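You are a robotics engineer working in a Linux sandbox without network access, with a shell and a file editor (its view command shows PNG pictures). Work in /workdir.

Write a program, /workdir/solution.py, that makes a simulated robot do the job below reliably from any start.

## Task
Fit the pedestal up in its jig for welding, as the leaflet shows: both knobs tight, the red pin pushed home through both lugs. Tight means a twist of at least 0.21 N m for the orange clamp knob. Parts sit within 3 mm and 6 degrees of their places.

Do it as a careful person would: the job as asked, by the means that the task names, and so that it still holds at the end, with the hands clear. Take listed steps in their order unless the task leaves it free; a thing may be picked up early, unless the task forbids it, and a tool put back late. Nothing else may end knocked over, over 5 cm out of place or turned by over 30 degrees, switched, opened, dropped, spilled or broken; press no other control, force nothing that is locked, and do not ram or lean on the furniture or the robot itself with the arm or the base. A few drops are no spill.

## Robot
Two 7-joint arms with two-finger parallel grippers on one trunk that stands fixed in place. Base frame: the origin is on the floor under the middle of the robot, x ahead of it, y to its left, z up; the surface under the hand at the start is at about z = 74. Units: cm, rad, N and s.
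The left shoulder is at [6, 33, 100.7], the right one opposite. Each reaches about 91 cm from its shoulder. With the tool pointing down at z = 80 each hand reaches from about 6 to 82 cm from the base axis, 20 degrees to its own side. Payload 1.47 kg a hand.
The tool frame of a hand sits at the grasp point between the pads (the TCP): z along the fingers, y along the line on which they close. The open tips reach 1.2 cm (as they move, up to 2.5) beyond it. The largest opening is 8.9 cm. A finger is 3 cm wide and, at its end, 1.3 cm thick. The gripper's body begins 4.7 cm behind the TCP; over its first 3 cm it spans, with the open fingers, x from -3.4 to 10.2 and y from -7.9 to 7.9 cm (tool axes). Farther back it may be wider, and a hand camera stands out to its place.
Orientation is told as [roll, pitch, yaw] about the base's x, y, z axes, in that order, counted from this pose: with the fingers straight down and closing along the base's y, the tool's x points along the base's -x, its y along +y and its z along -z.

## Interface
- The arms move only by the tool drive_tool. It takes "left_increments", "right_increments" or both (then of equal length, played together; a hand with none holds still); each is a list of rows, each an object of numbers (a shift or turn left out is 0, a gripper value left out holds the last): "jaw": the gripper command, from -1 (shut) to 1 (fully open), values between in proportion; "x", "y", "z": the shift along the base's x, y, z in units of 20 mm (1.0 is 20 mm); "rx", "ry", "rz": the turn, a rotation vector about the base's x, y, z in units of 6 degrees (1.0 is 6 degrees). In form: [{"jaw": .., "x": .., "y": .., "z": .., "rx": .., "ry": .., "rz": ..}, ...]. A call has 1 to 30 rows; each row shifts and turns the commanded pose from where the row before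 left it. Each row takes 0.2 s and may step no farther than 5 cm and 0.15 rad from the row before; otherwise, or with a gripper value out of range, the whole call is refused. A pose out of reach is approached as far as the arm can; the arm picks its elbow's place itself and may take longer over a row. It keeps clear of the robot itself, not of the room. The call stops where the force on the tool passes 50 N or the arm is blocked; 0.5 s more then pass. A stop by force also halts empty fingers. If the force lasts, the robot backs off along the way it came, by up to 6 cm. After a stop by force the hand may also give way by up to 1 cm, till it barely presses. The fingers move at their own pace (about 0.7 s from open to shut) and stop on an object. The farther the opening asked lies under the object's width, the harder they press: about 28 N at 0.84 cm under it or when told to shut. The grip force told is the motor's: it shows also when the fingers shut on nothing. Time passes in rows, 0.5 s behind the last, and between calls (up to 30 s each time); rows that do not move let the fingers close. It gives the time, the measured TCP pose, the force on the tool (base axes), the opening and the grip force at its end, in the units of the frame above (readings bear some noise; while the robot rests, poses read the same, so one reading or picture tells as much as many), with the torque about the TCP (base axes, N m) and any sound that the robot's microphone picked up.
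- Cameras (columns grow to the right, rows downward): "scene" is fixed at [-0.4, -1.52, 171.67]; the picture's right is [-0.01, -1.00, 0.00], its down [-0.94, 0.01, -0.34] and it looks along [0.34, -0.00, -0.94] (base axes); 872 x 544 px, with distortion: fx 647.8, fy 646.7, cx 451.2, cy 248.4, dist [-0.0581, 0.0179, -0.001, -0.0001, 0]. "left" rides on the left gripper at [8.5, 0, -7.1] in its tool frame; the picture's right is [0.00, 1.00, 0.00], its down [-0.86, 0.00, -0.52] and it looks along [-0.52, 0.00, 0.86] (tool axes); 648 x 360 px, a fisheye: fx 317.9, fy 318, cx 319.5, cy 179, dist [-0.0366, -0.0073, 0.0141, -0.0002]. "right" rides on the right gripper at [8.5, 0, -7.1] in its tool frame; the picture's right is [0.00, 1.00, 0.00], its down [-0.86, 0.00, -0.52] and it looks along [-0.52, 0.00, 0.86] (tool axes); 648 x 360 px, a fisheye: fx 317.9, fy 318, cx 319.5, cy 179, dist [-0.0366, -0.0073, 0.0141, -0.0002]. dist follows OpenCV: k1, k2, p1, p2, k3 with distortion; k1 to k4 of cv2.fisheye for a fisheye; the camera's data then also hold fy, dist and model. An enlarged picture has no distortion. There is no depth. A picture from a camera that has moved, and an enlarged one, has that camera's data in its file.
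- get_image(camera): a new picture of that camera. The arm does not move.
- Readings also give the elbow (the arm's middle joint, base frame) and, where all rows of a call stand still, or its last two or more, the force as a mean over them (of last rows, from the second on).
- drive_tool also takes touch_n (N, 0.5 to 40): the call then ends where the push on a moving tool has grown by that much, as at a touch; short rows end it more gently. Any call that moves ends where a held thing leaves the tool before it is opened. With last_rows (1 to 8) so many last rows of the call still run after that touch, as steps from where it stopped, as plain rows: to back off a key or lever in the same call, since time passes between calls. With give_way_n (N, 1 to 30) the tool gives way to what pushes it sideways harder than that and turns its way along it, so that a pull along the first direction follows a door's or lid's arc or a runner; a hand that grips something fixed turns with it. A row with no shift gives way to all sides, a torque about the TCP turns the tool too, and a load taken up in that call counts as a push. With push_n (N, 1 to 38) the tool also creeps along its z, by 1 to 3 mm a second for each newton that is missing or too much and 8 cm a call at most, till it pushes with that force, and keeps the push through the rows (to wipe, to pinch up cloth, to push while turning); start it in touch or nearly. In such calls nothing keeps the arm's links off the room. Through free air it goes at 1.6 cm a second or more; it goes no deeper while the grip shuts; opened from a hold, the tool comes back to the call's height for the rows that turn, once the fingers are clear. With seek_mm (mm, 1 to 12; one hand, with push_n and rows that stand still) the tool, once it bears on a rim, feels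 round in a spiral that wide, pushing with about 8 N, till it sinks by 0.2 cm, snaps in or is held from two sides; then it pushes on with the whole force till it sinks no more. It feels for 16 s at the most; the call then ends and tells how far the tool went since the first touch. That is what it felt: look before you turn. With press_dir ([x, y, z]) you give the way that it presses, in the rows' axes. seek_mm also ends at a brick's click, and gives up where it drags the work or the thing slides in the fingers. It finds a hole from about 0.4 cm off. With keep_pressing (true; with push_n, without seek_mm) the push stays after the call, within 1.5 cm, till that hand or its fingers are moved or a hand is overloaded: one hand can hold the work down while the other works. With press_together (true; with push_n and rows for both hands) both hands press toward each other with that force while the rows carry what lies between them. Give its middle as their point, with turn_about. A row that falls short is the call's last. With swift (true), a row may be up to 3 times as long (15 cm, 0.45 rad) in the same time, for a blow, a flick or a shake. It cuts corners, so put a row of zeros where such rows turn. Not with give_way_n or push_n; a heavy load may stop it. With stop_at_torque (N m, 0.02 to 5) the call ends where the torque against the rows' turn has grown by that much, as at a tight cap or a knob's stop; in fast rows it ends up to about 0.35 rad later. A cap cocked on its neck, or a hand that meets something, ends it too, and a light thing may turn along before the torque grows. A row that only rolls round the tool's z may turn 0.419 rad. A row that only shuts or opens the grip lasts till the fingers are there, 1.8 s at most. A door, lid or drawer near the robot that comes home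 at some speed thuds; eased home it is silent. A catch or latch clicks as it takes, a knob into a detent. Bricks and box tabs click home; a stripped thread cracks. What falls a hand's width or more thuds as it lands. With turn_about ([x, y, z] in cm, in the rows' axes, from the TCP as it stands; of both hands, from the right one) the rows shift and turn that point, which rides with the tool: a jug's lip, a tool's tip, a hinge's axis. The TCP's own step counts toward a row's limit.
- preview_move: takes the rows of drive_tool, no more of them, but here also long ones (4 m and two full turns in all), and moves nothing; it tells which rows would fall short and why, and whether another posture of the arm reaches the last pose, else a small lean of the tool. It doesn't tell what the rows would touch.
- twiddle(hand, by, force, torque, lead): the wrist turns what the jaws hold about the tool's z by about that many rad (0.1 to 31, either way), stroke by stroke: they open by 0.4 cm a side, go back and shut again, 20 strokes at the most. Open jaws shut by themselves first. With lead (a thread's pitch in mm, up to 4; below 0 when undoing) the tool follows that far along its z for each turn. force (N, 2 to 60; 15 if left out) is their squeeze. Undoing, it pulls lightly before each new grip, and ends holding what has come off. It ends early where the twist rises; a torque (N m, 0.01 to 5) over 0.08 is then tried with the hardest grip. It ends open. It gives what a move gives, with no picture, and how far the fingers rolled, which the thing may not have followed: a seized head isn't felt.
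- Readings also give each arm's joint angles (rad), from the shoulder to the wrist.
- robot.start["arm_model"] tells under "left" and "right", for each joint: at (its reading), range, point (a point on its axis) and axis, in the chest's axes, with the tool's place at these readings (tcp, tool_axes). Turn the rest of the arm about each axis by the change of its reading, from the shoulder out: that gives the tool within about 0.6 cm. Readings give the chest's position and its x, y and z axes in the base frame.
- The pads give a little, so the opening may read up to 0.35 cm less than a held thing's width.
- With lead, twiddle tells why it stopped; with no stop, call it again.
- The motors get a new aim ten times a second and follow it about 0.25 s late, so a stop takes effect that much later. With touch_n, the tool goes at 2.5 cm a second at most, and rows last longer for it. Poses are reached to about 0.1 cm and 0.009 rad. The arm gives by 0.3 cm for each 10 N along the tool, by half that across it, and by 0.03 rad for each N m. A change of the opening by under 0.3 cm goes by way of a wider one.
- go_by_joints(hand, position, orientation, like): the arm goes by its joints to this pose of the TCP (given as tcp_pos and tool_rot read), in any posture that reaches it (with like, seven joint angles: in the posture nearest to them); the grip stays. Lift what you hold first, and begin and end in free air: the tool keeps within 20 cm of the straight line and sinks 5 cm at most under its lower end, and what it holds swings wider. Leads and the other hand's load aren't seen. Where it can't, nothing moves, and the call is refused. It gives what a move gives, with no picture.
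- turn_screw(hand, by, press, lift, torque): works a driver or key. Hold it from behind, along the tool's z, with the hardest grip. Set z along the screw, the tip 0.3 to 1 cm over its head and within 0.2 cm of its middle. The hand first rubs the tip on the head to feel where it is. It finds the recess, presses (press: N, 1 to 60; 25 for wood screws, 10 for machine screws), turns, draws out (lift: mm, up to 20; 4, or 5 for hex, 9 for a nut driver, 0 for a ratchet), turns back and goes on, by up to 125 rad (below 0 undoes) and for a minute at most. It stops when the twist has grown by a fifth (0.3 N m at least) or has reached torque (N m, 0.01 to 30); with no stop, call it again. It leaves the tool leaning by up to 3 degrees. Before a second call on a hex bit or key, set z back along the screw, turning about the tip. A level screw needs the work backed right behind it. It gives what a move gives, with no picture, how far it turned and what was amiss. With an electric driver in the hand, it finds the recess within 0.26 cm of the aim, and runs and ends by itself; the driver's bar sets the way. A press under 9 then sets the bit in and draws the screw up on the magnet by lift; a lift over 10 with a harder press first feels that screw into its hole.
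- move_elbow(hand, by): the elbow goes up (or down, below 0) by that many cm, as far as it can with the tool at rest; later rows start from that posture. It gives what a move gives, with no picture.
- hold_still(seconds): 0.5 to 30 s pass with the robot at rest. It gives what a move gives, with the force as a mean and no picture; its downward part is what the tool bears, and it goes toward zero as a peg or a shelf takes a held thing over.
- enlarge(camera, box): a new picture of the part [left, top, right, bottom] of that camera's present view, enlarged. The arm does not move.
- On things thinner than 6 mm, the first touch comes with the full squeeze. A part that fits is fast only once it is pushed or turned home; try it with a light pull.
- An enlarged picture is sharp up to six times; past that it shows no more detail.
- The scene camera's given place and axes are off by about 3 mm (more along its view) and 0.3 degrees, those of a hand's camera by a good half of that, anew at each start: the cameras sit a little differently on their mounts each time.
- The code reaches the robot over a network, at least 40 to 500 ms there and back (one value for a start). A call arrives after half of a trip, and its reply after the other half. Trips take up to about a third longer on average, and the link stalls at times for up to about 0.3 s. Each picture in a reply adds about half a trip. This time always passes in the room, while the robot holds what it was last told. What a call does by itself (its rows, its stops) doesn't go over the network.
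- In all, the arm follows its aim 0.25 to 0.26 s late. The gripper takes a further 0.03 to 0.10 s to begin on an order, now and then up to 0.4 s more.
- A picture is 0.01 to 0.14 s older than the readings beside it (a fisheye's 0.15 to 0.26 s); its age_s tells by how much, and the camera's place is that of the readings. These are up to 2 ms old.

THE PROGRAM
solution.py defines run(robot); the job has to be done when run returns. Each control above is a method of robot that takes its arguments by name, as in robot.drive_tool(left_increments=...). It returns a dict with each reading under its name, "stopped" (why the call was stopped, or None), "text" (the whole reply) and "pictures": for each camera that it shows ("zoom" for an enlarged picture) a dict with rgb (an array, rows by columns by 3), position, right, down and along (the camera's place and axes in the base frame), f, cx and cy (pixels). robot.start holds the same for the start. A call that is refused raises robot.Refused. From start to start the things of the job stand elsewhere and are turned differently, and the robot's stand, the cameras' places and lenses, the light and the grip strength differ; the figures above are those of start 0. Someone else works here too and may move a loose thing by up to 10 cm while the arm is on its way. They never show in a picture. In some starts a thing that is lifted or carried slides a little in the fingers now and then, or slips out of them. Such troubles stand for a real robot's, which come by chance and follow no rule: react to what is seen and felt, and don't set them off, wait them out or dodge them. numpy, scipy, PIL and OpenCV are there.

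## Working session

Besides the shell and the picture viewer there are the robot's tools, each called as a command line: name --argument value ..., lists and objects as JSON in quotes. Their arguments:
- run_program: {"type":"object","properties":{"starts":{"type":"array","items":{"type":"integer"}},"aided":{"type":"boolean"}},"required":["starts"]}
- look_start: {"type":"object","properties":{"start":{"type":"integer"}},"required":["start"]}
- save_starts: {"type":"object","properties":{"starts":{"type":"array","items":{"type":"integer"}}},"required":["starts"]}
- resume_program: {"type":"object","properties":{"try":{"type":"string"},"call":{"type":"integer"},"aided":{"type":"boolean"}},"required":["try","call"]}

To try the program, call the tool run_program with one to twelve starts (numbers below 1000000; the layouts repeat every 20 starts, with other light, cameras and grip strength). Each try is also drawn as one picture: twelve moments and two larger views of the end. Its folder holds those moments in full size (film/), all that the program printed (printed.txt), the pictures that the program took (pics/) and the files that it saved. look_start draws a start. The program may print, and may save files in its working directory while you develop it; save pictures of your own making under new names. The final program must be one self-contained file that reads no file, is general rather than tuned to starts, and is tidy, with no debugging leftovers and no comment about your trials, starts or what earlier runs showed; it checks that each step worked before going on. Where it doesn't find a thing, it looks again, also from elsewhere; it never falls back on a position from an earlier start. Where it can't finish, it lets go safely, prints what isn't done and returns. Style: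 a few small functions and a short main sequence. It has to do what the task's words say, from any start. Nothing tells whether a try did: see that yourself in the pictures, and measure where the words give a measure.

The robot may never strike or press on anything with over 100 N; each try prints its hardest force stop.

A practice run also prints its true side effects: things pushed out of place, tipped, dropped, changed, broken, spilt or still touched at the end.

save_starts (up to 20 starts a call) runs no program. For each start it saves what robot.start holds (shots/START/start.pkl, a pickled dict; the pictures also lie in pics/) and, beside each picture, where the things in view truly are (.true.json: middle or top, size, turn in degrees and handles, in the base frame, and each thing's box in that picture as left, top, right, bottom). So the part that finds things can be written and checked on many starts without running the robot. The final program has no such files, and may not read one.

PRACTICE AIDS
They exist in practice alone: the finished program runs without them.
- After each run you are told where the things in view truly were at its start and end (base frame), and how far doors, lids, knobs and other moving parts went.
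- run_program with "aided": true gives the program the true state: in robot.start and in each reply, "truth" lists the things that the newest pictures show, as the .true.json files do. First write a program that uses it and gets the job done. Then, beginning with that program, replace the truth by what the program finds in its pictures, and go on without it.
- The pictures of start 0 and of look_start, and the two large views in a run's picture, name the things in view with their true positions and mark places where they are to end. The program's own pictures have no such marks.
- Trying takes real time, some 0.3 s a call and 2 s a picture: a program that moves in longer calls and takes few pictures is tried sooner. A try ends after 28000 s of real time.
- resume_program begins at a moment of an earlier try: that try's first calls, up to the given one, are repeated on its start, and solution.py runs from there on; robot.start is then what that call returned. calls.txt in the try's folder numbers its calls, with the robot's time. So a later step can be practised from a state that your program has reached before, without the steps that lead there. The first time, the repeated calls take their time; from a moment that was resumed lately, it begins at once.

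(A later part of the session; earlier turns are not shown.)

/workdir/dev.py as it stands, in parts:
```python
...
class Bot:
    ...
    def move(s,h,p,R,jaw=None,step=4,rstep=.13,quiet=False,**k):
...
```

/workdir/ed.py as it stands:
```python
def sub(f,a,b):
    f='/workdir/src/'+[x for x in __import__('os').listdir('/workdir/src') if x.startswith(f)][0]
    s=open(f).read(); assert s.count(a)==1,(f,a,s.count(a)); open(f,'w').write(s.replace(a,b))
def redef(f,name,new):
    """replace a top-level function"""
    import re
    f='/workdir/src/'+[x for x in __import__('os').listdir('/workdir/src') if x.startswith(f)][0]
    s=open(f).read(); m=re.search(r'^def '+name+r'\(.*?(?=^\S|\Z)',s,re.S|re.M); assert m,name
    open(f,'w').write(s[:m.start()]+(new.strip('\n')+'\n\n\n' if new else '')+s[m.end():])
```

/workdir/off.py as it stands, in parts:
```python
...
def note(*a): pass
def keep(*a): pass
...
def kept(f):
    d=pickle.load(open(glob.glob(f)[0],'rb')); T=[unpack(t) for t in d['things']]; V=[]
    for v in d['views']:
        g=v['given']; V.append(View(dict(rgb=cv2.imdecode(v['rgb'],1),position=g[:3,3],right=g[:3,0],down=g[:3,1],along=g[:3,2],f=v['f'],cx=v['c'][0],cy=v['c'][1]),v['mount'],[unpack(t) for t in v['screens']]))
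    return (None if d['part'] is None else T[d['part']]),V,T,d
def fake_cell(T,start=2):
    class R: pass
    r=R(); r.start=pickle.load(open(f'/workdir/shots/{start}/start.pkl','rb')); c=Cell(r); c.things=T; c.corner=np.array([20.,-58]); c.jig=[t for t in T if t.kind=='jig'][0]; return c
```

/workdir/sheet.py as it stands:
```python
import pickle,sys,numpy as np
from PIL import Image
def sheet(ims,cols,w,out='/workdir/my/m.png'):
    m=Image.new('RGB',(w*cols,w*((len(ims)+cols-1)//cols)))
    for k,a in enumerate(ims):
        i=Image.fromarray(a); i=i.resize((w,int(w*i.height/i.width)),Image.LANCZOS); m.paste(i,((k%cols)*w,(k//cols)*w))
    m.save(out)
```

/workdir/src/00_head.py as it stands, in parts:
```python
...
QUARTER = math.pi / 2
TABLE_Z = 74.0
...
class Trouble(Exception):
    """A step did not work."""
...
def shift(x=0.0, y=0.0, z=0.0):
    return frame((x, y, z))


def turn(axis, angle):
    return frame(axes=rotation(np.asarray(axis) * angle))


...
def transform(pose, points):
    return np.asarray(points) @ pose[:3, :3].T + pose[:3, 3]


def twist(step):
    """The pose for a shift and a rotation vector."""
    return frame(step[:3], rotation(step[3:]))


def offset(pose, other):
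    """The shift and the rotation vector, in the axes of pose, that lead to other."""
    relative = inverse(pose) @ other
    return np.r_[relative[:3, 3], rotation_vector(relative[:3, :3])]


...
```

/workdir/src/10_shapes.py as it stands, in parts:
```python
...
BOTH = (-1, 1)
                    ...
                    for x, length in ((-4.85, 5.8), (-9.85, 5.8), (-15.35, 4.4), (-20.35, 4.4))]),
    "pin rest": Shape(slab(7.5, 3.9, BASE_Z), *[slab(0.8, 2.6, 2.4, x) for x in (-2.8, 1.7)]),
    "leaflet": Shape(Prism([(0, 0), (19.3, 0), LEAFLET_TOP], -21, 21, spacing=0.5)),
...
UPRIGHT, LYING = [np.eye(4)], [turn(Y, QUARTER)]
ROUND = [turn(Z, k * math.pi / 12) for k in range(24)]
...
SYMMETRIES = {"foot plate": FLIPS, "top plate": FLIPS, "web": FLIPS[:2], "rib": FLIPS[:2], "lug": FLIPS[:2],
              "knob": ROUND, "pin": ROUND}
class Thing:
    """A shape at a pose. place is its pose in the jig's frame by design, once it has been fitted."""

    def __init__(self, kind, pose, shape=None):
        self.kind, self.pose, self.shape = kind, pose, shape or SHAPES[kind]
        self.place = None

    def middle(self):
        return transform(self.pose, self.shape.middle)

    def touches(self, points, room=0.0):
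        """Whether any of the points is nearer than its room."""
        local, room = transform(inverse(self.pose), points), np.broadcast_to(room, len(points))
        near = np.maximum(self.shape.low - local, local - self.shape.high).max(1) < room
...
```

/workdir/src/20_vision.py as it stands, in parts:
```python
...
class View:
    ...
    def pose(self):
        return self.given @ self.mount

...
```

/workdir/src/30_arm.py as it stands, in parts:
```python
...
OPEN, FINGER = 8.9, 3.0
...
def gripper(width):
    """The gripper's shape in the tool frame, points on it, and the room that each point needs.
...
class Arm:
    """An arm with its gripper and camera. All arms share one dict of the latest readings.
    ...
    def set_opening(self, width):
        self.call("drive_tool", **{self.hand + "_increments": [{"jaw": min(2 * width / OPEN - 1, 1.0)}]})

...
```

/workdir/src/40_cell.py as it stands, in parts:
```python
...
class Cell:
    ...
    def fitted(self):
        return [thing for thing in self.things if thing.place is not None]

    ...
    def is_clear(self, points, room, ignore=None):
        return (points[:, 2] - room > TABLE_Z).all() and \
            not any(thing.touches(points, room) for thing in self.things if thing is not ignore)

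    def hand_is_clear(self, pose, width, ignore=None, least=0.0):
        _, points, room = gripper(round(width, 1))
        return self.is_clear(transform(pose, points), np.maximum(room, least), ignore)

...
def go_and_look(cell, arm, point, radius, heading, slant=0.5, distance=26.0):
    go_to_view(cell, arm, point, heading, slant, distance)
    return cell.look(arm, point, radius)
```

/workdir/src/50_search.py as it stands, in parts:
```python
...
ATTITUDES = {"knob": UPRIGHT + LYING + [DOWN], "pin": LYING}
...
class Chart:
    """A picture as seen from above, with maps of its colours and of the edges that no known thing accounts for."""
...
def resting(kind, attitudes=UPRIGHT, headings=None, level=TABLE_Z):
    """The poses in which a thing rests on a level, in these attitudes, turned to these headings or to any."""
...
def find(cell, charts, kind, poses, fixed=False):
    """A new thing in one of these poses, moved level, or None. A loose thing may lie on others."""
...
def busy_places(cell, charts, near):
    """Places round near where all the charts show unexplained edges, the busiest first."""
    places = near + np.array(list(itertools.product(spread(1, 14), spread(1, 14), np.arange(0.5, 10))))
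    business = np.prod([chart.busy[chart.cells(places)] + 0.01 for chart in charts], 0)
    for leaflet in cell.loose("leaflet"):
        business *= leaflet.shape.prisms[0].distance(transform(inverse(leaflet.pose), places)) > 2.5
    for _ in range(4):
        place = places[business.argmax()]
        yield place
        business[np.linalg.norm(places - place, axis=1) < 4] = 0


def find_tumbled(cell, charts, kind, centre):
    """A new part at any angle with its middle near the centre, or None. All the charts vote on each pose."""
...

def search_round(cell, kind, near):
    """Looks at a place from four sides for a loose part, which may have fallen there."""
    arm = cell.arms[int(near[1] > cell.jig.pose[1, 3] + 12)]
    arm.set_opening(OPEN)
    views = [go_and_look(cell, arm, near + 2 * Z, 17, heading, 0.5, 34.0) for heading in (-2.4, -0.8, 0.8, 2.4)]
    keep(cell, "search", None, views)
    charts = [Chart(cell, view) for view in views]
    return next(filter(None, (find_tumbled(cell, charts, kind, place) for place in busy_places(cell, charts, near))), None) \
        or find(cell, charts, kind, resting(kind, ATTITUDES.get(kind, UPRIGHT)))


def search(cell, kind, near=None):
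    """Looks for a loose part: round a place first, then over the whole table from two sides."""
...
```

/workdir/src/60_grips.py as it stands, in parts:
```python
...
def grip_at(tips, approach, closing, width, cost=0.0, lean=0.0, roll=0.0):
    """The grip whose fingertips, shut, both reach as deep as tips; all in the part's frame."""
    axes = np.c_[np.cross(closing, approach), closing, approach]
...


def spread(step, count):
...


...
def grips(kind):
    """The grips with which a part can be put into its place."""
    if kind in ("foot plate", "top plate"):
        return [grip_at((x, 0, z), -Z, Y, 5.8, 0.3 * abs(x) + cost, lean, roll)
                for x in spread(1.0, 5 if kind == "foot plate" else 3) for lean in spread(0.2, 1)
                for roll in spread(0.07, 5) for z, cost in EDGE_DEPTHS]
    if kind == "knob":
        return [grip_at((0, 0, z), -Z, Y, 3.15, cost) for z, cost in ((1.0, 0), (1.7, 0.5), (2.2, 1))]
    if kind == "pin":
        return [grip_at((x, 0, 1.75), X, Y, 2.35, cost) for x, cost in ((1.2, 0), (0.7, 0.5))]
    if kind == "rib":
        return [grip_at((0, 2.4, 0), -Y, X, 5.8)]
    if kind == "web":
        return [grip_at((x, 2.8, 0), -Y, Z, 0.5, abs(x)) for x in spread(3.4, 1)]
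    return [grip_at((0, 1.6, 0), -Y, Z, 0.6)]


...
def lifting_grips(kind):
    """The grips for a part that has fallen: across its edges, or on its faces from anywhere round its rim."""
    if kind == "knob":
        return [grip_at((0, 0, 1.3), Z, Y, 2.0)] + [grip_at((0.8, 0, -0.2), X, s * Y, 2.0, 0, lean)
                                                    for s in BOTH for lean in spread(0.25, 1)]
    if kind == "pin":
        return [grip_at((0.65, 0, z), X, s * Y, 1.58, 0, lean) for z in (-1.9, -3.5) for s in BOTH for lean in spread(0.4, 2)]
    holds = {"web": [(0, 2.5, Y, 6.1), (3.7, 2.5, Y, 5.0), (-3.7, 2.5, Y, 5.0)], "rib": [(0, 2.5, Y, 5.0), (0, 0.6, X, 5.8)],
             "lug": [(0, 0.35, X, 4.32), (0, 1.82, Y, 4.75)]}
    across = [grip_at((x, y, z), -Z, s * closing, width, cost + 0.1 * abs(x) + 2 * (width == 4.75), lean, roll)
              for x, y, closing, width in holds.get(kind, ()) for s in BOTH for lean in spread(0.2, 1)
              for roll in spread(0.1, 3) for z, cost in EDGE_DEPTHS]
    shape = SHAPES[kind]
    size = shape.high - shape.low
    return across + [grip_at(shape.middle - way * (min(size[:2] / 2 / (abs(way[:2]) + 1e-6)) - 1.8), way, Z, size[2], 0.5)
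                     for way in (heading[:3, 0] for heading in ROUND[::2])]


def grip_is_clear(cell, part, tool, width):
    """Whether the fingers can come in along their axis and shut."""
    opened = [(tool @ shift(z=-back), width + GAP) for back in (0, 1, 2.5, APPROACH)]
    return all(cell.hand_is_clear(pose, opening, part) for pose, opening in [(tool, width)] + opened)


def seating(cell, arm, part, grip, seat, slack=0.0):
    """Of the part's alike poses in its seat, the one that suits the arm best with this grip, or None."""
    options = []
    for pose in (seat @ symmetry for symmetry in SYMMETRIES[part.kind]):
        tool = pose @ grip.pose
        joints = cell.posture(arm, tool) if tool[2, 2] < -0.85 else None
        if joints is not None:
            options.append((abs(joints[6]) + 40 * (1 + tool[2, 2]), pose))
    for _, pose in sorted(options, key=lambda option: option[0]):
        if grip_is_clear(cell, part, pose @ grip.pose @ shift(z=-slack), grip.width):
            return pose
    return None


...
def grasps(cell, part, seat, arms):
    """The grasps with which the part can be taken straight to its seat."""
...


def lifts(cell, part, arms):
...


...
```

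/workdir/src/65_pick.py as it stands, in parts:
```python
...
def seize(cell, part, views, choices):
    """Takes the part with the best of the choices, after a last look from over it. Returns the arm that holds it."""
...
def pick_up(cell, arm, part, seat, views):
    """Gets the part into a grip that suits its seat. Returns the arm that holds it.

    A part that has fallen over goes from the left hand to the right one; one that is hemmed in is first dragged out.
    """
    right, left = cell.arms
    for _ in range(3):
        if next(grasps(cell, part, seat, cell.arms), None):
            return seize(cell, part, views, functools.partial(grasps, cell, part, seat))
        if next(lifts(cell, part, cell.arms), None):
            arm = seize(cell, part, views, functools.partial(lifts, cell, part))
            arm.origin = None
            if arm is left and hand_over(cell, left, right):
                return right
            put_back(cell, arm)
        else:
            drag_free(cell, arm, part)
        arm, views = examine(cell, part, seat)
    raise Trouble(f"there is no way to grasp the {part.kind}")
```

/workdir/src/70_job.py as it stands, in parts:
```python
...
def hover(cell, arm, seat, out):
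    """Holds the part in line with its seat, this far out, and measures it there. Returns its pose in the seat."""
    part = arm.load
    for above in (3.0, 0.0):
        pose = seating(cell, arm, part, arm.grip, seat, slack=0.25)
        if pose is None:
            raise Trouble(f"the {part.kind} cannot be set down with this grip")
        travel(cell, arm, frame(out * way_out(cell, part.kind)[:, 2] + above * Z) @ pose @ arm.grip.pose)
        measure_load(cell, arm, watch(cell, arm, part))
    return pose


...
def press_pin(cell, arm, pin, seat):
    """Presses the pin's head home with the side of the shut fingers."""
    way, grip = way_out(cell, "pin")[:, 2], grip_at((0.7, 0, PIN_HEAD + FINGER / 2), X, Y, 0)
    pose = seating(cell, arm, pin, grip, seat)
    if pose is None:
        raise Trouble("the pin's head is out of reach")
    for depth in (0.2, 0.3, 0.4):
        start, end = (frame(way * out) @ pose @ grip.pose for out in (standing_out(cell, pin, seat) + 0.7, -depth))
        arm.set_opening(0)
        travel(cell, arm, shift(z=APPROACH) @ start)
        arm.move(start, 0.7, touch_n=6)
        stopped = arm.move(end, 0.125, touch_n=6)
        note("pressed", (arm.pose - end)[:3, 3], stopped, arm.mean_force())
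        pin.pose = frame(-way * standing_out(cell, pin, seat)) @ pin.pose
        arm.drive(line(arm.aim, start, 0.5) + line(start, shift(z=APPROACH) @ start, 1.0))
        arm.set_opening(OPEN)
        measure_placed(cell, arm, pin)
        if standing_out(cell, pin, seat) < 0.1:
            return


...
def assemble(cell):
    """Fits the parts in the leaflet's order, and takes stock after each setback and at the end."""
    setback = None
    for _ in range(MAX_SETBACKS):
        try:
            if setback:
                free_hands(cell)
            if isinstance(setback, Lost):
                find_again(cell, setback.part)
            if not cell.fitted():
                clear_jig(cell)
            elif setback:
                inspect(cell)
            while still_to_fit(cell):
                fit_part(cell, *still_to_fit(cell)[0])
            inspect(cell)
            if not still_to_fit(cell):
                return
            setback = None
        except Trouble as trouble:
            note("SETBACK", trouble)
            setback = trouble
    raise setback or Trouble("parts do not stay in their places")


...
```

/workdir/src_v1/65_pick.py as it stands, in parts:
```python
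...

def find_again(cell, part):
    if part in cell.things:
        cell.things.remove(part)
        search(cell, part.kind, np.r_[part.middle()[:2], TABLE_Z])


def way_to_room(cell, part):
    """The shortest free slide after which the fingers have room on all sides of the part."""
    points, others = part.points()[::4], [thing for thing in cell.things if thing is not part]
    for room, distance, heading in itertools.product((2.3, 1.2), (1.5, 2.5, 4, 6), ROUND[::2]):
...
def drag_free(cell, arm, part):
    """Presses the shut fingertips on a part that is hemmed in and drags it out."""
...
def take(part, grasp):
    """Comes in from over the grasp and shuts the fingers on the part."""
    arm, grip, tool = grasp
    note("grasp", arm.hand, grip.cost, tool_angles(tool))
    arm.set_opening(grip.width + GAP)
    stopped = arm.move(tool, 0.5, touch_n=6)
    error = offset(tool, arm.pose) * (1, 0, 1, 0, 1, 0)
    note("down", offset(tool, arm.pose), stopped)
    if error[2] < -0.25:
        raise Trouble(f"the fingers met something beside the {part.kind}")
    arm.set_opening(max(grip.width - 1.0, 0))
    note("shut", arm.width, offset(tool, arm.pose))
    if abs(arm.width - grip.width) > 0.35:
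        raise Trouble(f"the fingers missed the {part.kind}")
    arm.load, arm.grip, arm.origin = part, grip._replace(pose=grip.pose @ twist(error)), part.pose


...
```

View /workdir/my/m.png

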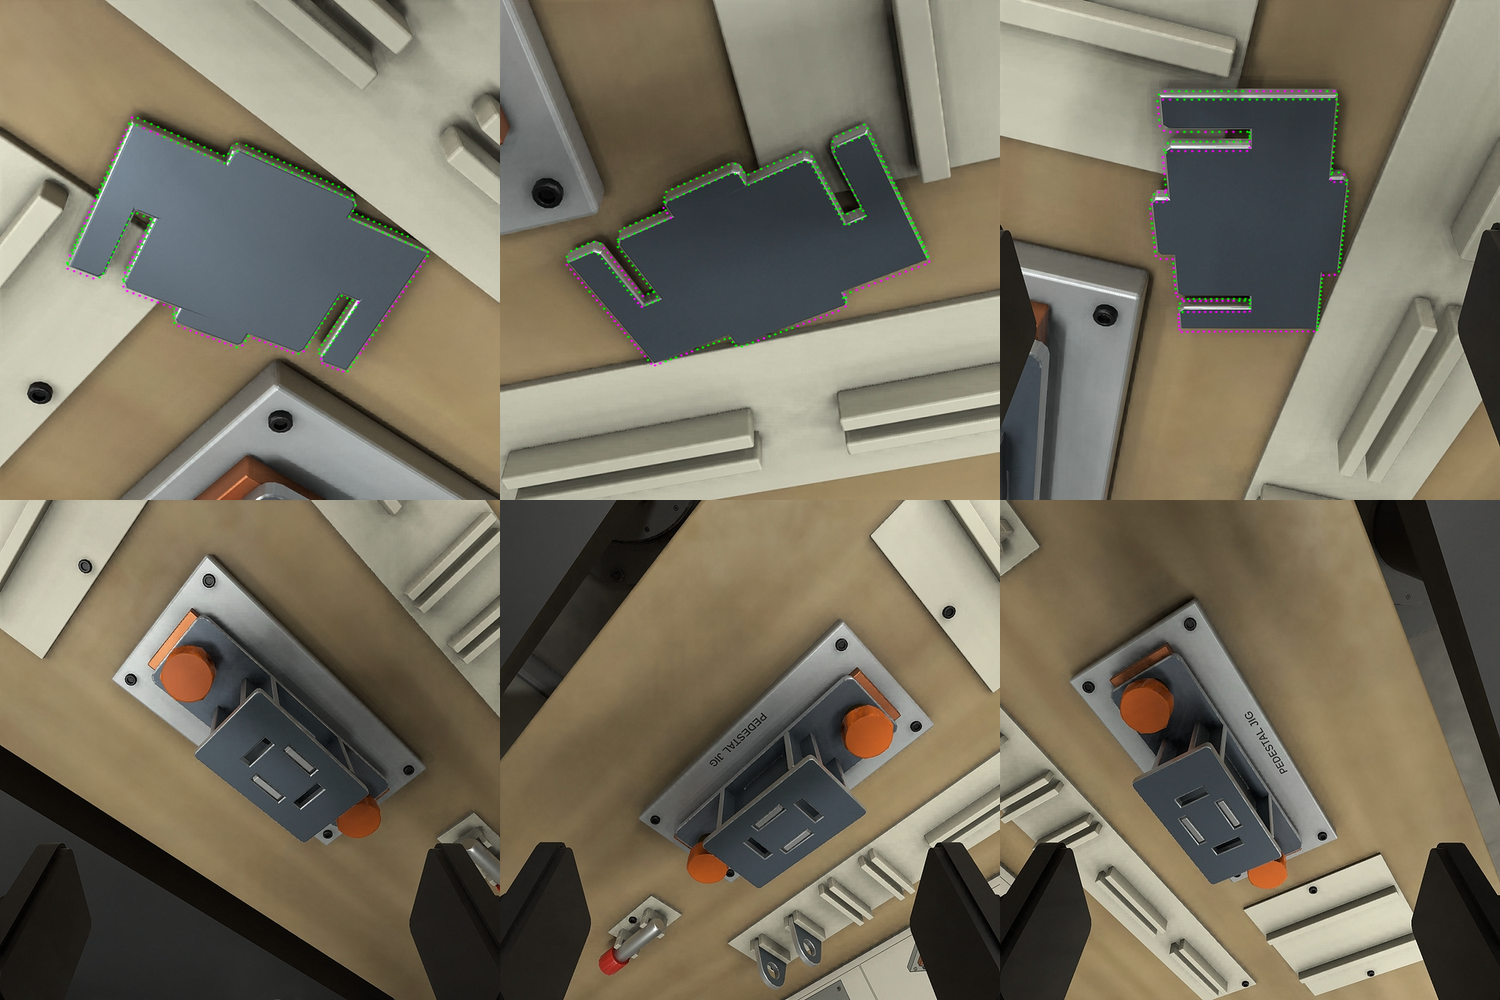

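```bash
cd /workdir && python3 - <<'E'
from ed import *
# pin grips and rest
sub('10','for x in (-2.8, 1.7)]','for x in (-2.2, 2.0)]')
sub('60','''        return [grip_at((x, 0, 1.75), X, Y, 2.35, cost) for x, cost in ((1.2, 0), (0.7, 0.5))]''',
'''        return [grip_at((x, 0, z), X, Y, 2.35, z - x) for x in (1.1, 0.6) for z in (2.0, 2.4)]''')
# slack
sub('40','''    def hand_is_clear(self, pose, width, ignore=None, least=0.0):
        _, points, room = gripper(round(width, 1))
        return self.is_clear(transform(pose, points), np.maximum(room, least), ignore)''',
'''    def hand_is_clear(self, pose, width, ignore=None, least=0.0, slack=0.0):
        _, points, room = gripper(round(width, 1))
        return self.is_clear(transform(pose, points), np.maximum(room, least) - slack, ignore)''')
sub('60','def grip_is_clear(cell, part, tool, width):','def grip_is_clear(cell, part, tool, width, slack=0.0):')
sub('60','cell.hand_is_clear(pose, opening, part) for','cell.hand_is_clear(pose, opening, part, slack=slack) for')
sub('60','pose @ grip.pose @ shift(z=-slack), grip.width)','pose @ grip.pose, grip.width, slack)')
sub('70','slack=0.25','slack=0.3')
sub('70','''    pose = seating(cell, arm, pin, grip, seat)
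''','''    pose = seating(cell, arm, pin, grip, seat, slack=0.3)
''')
sub('60','''5 if kind == "foot plate" else 3) for lean in spread(0.2, 1)''','''5 if kind == "foot plate" else 3) for lean in spread(0.1, 2)''')
sub('60','''for s in BOTH for lean in spread(0.2, 1)
              for roll''','''for s in BOTH for lean in spread(0.1, 2)
              for roll''')
# deeper take, misses
sub('65','''    stopped = arm.move(tool, 0.5, touch_n=6)
    error = offset(tool, arm.pose) * (1, 0, 1, 0, 1, 0)
    note("down", offset(tool, arm.pose), stopped)
    if error[2] < -0.25:
        raise Trouble(f"the fingers met something beside the {part.kind}")
    arm.set_opening(max(grip.width - 1.0, 0))
    note("shut", arm.width, offset(tool, arm.pose))
    if abs(arm.width - grip.width) > 0.35:
        raise Trouble(f"the fingers missed the {part.kind}")
    arm.load, arm.grip = part, grip._replace(pose=grip.pose @ twist(error))
''','''    arm.move(tool @ shift(z=0.1), 0.5, touch_n=8)
    note("down", offset(tool, arm.pose))
    part.missed = True
    if offset(tool, arm.pose)[2] < -0.25:
        raise Trouble(f"the fingers met something beside the {part.kind}")
    arm.set_opening(max(grip.width - 1.0, 0))
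    note("shut", arm.width, offset(tool, arm.pose))
    if abs(arm.width - grip.width) > 0.35:
        raise Trouble(f"the fingers missed the {part.kind}")
    part.missed = False
    arm.load, arm.grip = part, grip._replace(pose=grip.pose @ twist(offset(tool, arm.pose) * (1, 0, 1, 0, 1, 0)))
''')
sub('10','''    """A shape at a pose. place is its pose in the jig's frame by design, once it has been fitted."""
''','''    """A shape at a pose.

    place is its pose in the jig's frame by design, once it has been fitted; missed, whether the last grasp failed.
    """
''')
sub('10','''        self.place = None

    def middle''','''        self.place, self.missed = None, False

    def middle''')
sub('65','''    A part that has fallen over goes from the left hand to the right one; one that is hemmed in is first dragged out.
    """
    right, left = cell.arms
    for _ in range(3):
        if next(grasps(cell, part, seat, cell.arms), None):
            return seize(cell, part, views, functools.partial(grasps, cell, part, seat))
        if next(lifts(cell, part, cell.arms), None):
''','''    A part that has fallen over goes from the left hand to the right one. One that is hemmed in, or a lying sheet
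    that the fingers missed, is first dragged into the open.
    """
    right, left = cell.arms
    for _ in range(4):
        if part.missed and SYMMETRIES[part.kind] is not ROUND and abs(part.pose[2, 2]) > 0.85:
            part.missed = False
            drag_free(cell, arm, part)
        elif next(grasps(cell, part, seat, cell.arms), None):
            return seize(cell, part, views, functools.partial(grasps, cell, part, seat))
        elif next(lifts(cell, part, cell.arms), None):
''')
# landing
redef('65','find_again','''
def find_again(cell, part):
    """Searches for a lost part, starting from where it would land if it fell straight down."""
    if part in cell.things:
        cell.things.remove(part)
        while cell.is_clear(part.points()[::3] - 0.5 * Z, 0.05):
            part.pose = shift(z=-0.5) @ part.pose
        search(cell, part.kind, part.middle())
''')
redef('50','search_round','''
def search_round(cell, kind, near):
    """Looks from four sides for a loose part, at a place and on the table round it."""
    arm, ground = cell.arms[int(near[1] > cell.jig.pose[1, 3] + 12)], np.r_[near[:2], TABLE_Z]
    arm.set_opening(OPEN)
    views = [go_and_look(cell, arm, ground + 2 * Z, 17, heading, 0.5, 34.0) for heading in (-2.4, -0.8, 0.8, 2.4)]
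    keep(cell, "search", None, views)
    charts = [Chart(cell, view) for view in views]
    places = itertools.islice(busy_places(cell, charts, ground), 4)
    found = (find_tumbled(cell, charts, kind, place) for place in [next(places), near, *places])
    return next(filter(None, found), None) or find(cell, charts, kind, resting(kind, ATTITUDES.get(kind, UPRIGHT)))
''')
sub('50','''    for _ in range(4):
        place = places[business.argmax()]''','''    while True:
        place = places[business.argmax()]''')
E
cat > t36.py <<'E'
import off,sys
from off import *
off.note=lambda *a: print(*a)
p,V,T,d=kept('runs/030_start35/k082*'); cell=fake_cell(T); cell.corner=cell.jig.pose[:2,3]-(17,44.7)
it=iter(V); off.go_and_look=lambda *a: next(it); Arm.set_opening=lambda *a:None
part=Thing('top plate',shift(37.3,-3.2,87)@turn(Z,QUARTER)); cell.things.append(part); find_again(cell,part)
E
time python3 t36.py
```

```text
find top plate 0.3321990664035749 [34.973 -4.325 79.295] [0.045 0.899 0.435] [0.27 0.31 0.33 0.26 0.28]
find top plate 0 [36.909 -3.04  82.28 ] [-0.002 -0.008  1.   ] [0 0 0 0 0]
find top plate 0.19526656616581767 [38.453 -2.704 76.045] [ 0.024 -0.03   0.999] [0.  0.  0.  0.  0.2]
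find top plate 0.46165794409068023 [40.43  -4.802 78.187] [0.647 0.741 0.178] [0.   0.24 0.46 0.21 0.  ]
real	1m27.483s
user	1m37.875s
sys	0m0.768s
```

```bash
cd /workdir && wc -l src/*.py && cat src/00_head.py src/10_shapes.py
```

```text
  110 src/00_head.py
  219 src/10_shapes.py
  214 src/20_vision.py
  174 src/30_arm.py
  154 src/40_cell.py
  322 src/50_search.py
  110 src/60_grips.py
  252 src/65_pick.py
  272 src/70_job.py
 1827 total
"""Fits the pivot pedestal up in its jig. Lengths are in cm, angles in rad, poses are 4x4 matrices."""
import contextlib
import functools
import itertools
import math
from collections import namedtuple

import cv2
import numpy as np

cv2.setNumThreads(1)

HANDS = ("left", "right")
OTHER = {"left": "right", "right": "left"}
X, Y, Z = np.eye(3)
QUARTER = math.pi / 2
TABLE_Z = 74.0
CAMERA_SIZE = 4.0


class Trouble(Exception):
    """A step did not work."""


class Lost(Trouble):
    """A part is not where it was taken to be."""

    def __init__(self, part, message):
        super().__init__(message)
        self.part = part


# ---------------------------------------------------------------- poses

def rotation(vector):
    return cv2.Rodrigues(np.asarray(vector, float))[0]


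def rotation_vector(matrix):
    half = np.array([matrix[2, 1] - matrix[1, 2], matrix[0, 2] - matrix[2, 0], matrix[1, 0] - matrix[0, 1]]) / 2
    sine, cosine = np.linalg.norm(half), (np.trace(matrix) - 1) / 2
    if cosine < -0.99:
        return cv2.Rodrigues(np.ascontiguousarray(matrix))[0].ravel()
    return half * math.atan2(sine, cosine) / max(sine, 1e-12)


def frame(position=(0, 0, 0), axes=np.eye(3)):
    pose = np.eye(4)
    pose[:3, :3], pose[:3, 3] = axes, position
    return pose


def shift(x=0.0, y=0.0, z=0.0):
    return frame((x, y, z))


def turn(axis, angle):
    return frame(axes=rotation(np.asarray(axis) * angle))


def inverse(pose):
    return frame(-pose[:3, 3] @ pose[:3, :3], pose[:3, :3].T)


def transform(pose, points):
    return np.asarray(points) @ pose[:3, :3].T + pose[:3, 3]


def twist(step):
    """The pose for a shift and a rotation vector."""
    return frame(step[:3], rotation(step[3:]))


def offset(pose, other):
    """The shift and the rotation vector, in the axes of pose, that lead to other."""
    relative = inverse(pose) @ other
    return np.r_[relative[:3, 3], rotation_vector(relative[:3, :3])]


def mismatch(pose, other):
    """One figure for how far two poses are apart; 0.1 rad counts as 1 cm."""
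    return np.linalg.norm(offset(pose, other) * (1, 1, 1, 10, 10, 10))


def unit(vector):
    return vector / np.maximum(np.linalg.norm(vector, axis=-1, keepdims=True), 1e-9)


def angle_between(a, b):
    return math.acos(np.clip(unit(a) @ unit(b), -1, 1))


def tipping(a, b):
    """The least rotation that takes direction a to direction b."""
    return rotation(unit(np.cross(a, b) + 1e-9) * angle_between(a, b))


DOWN = turn(Y, math.pi)


def tool_pose(position, angles):
    roll, pitch, yaw = angles
    return frame(position) @ turn(Z, yaw) @ turn(Y, pitch) @ turn(X, roll) @ DOWN


def tool_angles(pose):
    m = (pose @ DOWN)[:3, :3]
    return [math.atan2(m[2, 1], m[2, 2]), math.asin(np.clip(-m[2, 0], -1, 1)), math.atan2(m[1, 0], m[0, 0])]


# ---------------------------------------------------------------- shapes

def rectangle(length, width, x=0.0, y=0.0, corner=0.0):
    signs = np.array([(1, 1), (-1, 1), (-1, -1), (1, -1)])
    centres = signs * (length / 2 - corner, width / 2 - corner) + (x, y)
    if not corner:
        return centres
    return np.vstack([arc(corner, k * QUARTER, (k + 1) * QUARTER, 5) + c for k, c in enumerate(centres)])


def arc(radius, begin, end, count):
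    angles = np.linspace(begin, end, count)
    return radius * np.c_[np.cos(angles), np.sin(angles)]


def circle(diameter, x=0.0, y=0.0):
    return arc(diameter / 2, 0, 2 * math.pi, 25)[:-1] + (x, y)


def mirrored(half):
    """A closed outline from its right half, given from the bottom to the top."""
    half = np.asarray(half, float)
    return np.vstack([half, half[::-1] * (-1, 1)])


def crossing(box, points, rays):
    """Which rays cross the box, and at what share of their length they enter and leave it."""
    a, b = (box.low - points) / rays, (box.high - points) / rays
    enter, leave = np.maximum(np.minimum(a, b).max(1), 0), np.minimum(np.maximum(a, b).min(1), 1)
    return enter < leave, enter, leave


class Prism:
    """An outline with holes, drawn out along z. Knows its edges and the distance to any point."""

    def __init__(self, outline, low, high, holes=(), rims=(True, True), spacing=0.25):
        self.loops = [np.asarray(outline, float)] + [np.asarray(hole, float)[::-1] for hole in holes]
        self.low = np.r_[self.loops[0].min(0), low]
        self.high = np.r_[self.loops[0].max(0), high]
        self.rims, self.spacing = rims, spacing
        self.field = None if len(outline) == 4 and not holes else self.distance_field()

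    def distance_field(self, scale=40):
        size = np.ceil((self.high - self.low)[:2] * scale).astype(int) + 3
        mask = np.zeros(size[::-1], np.uint8)
        cv2.fillPoly(mask, [np.round((loop - self.low[:2]) * scale + 1).astype(np.int32) for loop in self.loops], 1)
        outside, inside = (cv2.distanceTransform(m, cv2.DIST_L2, 3) for m in (1 - mask, mask))
        return (outside - inside + mask) / scale, scale

    def distance(self, points):
        beyond = np.maximum(self.low - points, points - self.high)
        if self.field is not None:
            field, scale = self.field
            nearest = np.clip(points[..., :2], self.low[:2], self.high[:2])
            cell = np.round((nearest - self.low[:2]) * scale + 1).astype(int)
            flat = field[cell[..., 1], cell[..., 0]] + np.linalg.norm(points[..., :2] - nearest, axis=-1)
            beyond = np.stack([flat, beyond[..., 2]], -1)
        return np.linalg.norm(np.maximum(beyond, 0), axis=-1) + np.minimum(beyond.max(-1), 0)

    def hides(self, points, rays):
        hidden, enter, leave = crossing(self, points, rays)
        if hidden.any():
            along = enter[hidden, None] + (leave - enter)[hidden, None] * np.linspace(0.06, 0.94, 9)
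            inside = self.distance(points[hidden, None] + rays[hidden, None] * along[..., None]) < -0.02
            hidden[hidden] = inside.any(1)
        return hidden

    def edges(self):
        """Rows of: point, direction, the normals of the two faces that meet there, whether it is a crease."""
        rows = []
        for loop in self.loops:
            sides = np.c_[np.roll(loop, -1, 0) - loop, np.zeros(len(loop))]
            lengths = np.linalg.norm(sides, axis=1)
            normals, starts = np.cross(unit(sides), Z), np.cumsum(lengths) - lengths
            for s in np.arange(self.spacing / 2, lengths.sum(), self.spacing):
                k = np.searchsorted(starts, s) - 1
                point = loop[k] + sides[k, :2] * (s - starts[k]) / lengths[k]
                for used, z, face in zip(self.rims, (self.low[2], self.high[2]), (-Z, Z)):
                    if used:
                        rows.append(np.r_[point, z, unit(sides[k]), face, normals[k], 1])
            for k, point in enumerate(loop if self.rims[0] else ()):
                for z in np.arange(self.low[2] + self.spacing, self.high[2] - self.spacing / 2, self.spacing):
                    rows.append(np.r_[point, z, Z, normals[k - 1], normals[k], 0])
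        return np.reshape(rows, (-1, 13))


def block(low, high):
    (x0, y0, z0), (x1, y1, z1) = low, high
    return Prism(rectangle(x1 - x0, y1 - y0, (x0 + x1) / 2, (y0 + y1) / 2), z0, z1, rims=(False, False))


def surface(prism, spacing):
    axes = [np.linspace(a, b, math.ceil((b - a) / spacing) + 1) for a, b in zip(prism.low, prism.high)]
    points = np.array(list(itertools.product(*axes)))
    return points[np.abs(prism.distance(points)) < 0.01]


class Shape:
    def __init__(self, *prisms):
        self.prisms = prisms
        self.edges = np.vstack([prism.edges() for prism in prisms])
        self.low = np.min([prism.low for prism in prisms], 0)
        self.high = np.max([prism.high for prism in prisms], 0)
        self.middle = (self.low + self.high) / 2
        self.radius = np.linalg.norm(self.high - self.low) / 2

    @functools.lru_cache(None)
    def core(self, share, count=4, index=0):
        """Points inside one of the prisms: its surface, shrunk to this share."""
        points = surface(self.prisms[index], self.radius / count)
        return points.mean(0) + share * (points - points.mean(0))

    def facing(self, eye):
        """The edges that are turned toward eye."""
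        rays = eye - self.edges[:, :3]
        first, second = ((rays * self.edges[:, k:k + 3]).sum(1) > 0 for k in (6, 9))
        return self.edges[np.where(self.edges[:, 12] > 0, first | second, first != second)]


def sheet(outline, thickness, holes=()):
    return Shape(Prism(outline, -thickness / 2, thickness / 2, holes, spacing=0.2))


def slab(length, width, top, x=0.0, y=0.0, bottom=0.0):
    return Prism(rectangle(length, width, x, y), bottom, top, rims=TOP_RIM)


def bolt(x, y, level):
    return Prism(circle(0.84, x, y), level, level + 0.18, rims=TOP_RIM)


BOTH = (-1, 1)
TOP_RIM = (False, True)
STUD_X, WEB_Y, RIB_X, LUG_X = 8.0, 1.4, 3.42, 2.3
PLATE, WEB_HEIGHT, TAB, EYE_HEIGHT, STUD_HEIGHT = 0.6, 5.0, 0.55, 2.55, 2.3
PIN_LENGTH, PIN_HEAD = 6.35, 2.3
PAD_Z, BASE_Z, PITCH_MM = 2.36, 0.4, 1.5
LEAFLET_TOP = np.array([14.8, 26.5])
STANDING = turn(X, QUARTER)
ACROSS = turn(Z, QUARTER) @ STANDING

# Sheets lie in their xy plane, with y up once they stand. The knob's and the pin's z points to the head.
SHAPES = {
    "foot plate": sheet(rectangle(19.13, 5.74, corner=0.45), PLATE,
                        [rectangle(4.05, 0.63, y=s * WEB_Y) for s in BOTH] + [circle(1.12, s * STUD_X) for s in BOTH]),
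    "top plate": sheet(rectangle(9.93, 5.74, corner=0.25), PLATE,
                       [rectangle(2.55, 0.63, y=s * WEB_Y) for s in BOTH]
                       + [rectangle(0.73, 2.12, x=s * LUG_X) for s in BOTH]),
    "web": sheet(mirrored([(1.81, -TAB), (1.96, -0.4), (1.96, 0), (4.8, 0), (4.8, 5), (3.9, 5), (3.75, 4.85),
                           (3.75, 2.45), (3.09, 2.45), (3.09, 4.85), (2.94, 5), (1.2, 5), (1.2, 5.4), (1.05, 5.55)]), 0.5),
    "rib": sheet(mirrored([(0.92, 0), (1.07, 0.15), (1.07, 2.55), (1.73, 2.55), (1.73, 0.15), (1.88, 0),
                           (2.9, 0), (2.9, 5)]), 0.5),
    "lug": sheet(mirrored(np.vstack([[(0.85, -TAB), (1, -0.4), (1, 0), (2.16, 0), (2.16, 0.7)],
                                     arc(1.66, 0.25, 1.44, 6) + (0, EYE_HEIGHT)])), 0.6, [circle(1.8, y=EYE_HEIGHT)]),
    "knob": Shape(Prism(circle(3.16), 1.6, 3.2, spacing=0.15), Prism(circle(2.0), 0, 1.6, spacing=0.15)),
    "pin": Shape(Prism(circle(2.36), 0, PIN_HEAD, spacing=0.15), Prism(circle(1.58), 0.2 - PIN_LENGTH, 0, spacing=0.15)),
    "jig": Shape(slab(22.87, 10.86, -1.03, bottom=-PAD_Z),
                 *[Prism(rectangle(4.37, 4.8, s * STUD_X), -1.03, 0, rims=TOP_RIM, spacing=0.15) for s in BOTH],
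                 *[Prism(circle(0.82, s * STUD_X), 0, STUD_HEIGHT - 0.04, rims=TOP_RIM, spacing=0.15) for s in BOTH],
                 *[bolt(s * 10.4, t * 4.4, -1.03) for s in BOTH for t in BOTH]),
    "tray": Shape(slab(17, 15, BASE_Z), *[slab(0.8, 14.4, 1.4, s * 3.9) for s in BOTH],
                  *[bolt(s * 7.7, 0, BASE_Z) for s in BOTH]),
    "rack": Shape(slab(46.5, 7.2, BASE_Z), *[bolt(s * 22.45, s * 2.75, BASE_Z) for s in BOTH],
                  *[slab(9.2, 0.5, 1.7, x, s * 0.58) for x in (4.65, 16.65) for s in BOTH],
                  *[slab(0.5, length, 1.7, x + s * 0.6) for s in BOTH
                    for x, length in ((-4.85, 5.8), (-9.85, 5.8), (-15.35, 4.4), (-20.35, 4.4))]),
    "pin rest": Shape(slab(7.5, 3.9, BASE_Z), *[slab(0.8, 2.6, 2.4, x) for x in (-2.2, 2.0)]),
    "leaflet": Shape(Prism([(0, 0), (19.3, 0), LEAFLET_TOP], -21, 21, spacing=0.5)),
}


UPRIGHT, LYING = [np.eye(4)], [turn(Y, QUARTER)]
ROUND = [turn(Z, k * math.pi / 12) for k in range(24)]
FLIPS = [np.eye(4), turn(Y, math.pi), turn(Z, math.pi), turn(X, math.pi)]
SYMMETRIES = {"foot plate": FLIPS, "top plate": FLIPS, "web": FLIPS[:2], "rib": FLIPS[:2], "lug": FLIPS[:2],
              "knob": ROUND, "pin": ROUND}


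class Thing:
    """A shape at a pose.

    place is its pose in the jig's frame by design, once it has been fitted; missed, whether the last grasp failed.
    """

    def __init__(self, kind, pose, shape=None):
        self.kind, self.pose, self.shape = kind, pose, shape or SHAPES[kind]
        self.place, self.missed = None, False

    def middle(self):
        return transform(self.pose, self.shape.middle)

    def touches(self, points, room=0.0):
        """Whether any of the points is nearer than its room."""
        local, room = transform(inverse(self.pose), points), np.broadcast_to(room, len(points))
        near = np.maximum(self.shape.low - local, local - self.shape.high).max(1) < room
        return near.any() and any((prism.distance(local[near]) < room[near]).any() for prism in self.shape.prisms)

    def points(self):
        return transform(self.pose, self.shape.edges[:, :3])

    def alike(self, pose):
        """Of its poses that look the same, the nearest to the given one."""
        return min((self.pose @ symmetry for symmetry in SYMMETRIES.get(self.kind, UPRIGHT)), key=lambda own: mismatch(own, pose))

    def hides(self, points, eye):
        points, eye = (transform(inverse(self.pose), p) for p in (points, eye))
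        rays = eye - points - CAMERA_SIZE * unit(eye - points) + 1e-9
        hidden = crossing(self.shape, points, rays)[0]
        if hidden.any():
            hidden[hidden] = np.any([prism.hides(points[hidden], rays[hidden]) for prism in self.shape.prisms], 0)
        return hidden

    def outline(self, eye, screens=()):
        """The shape's edges that show from eye."""
        edges = self.shape.facing(transform(inverse(self.pose), eye))
        for thing in {self, *screens}:
            edges = edges[~thing.hides(transform(self.pose, edges[:, :3]), eye)]
        return edges
```

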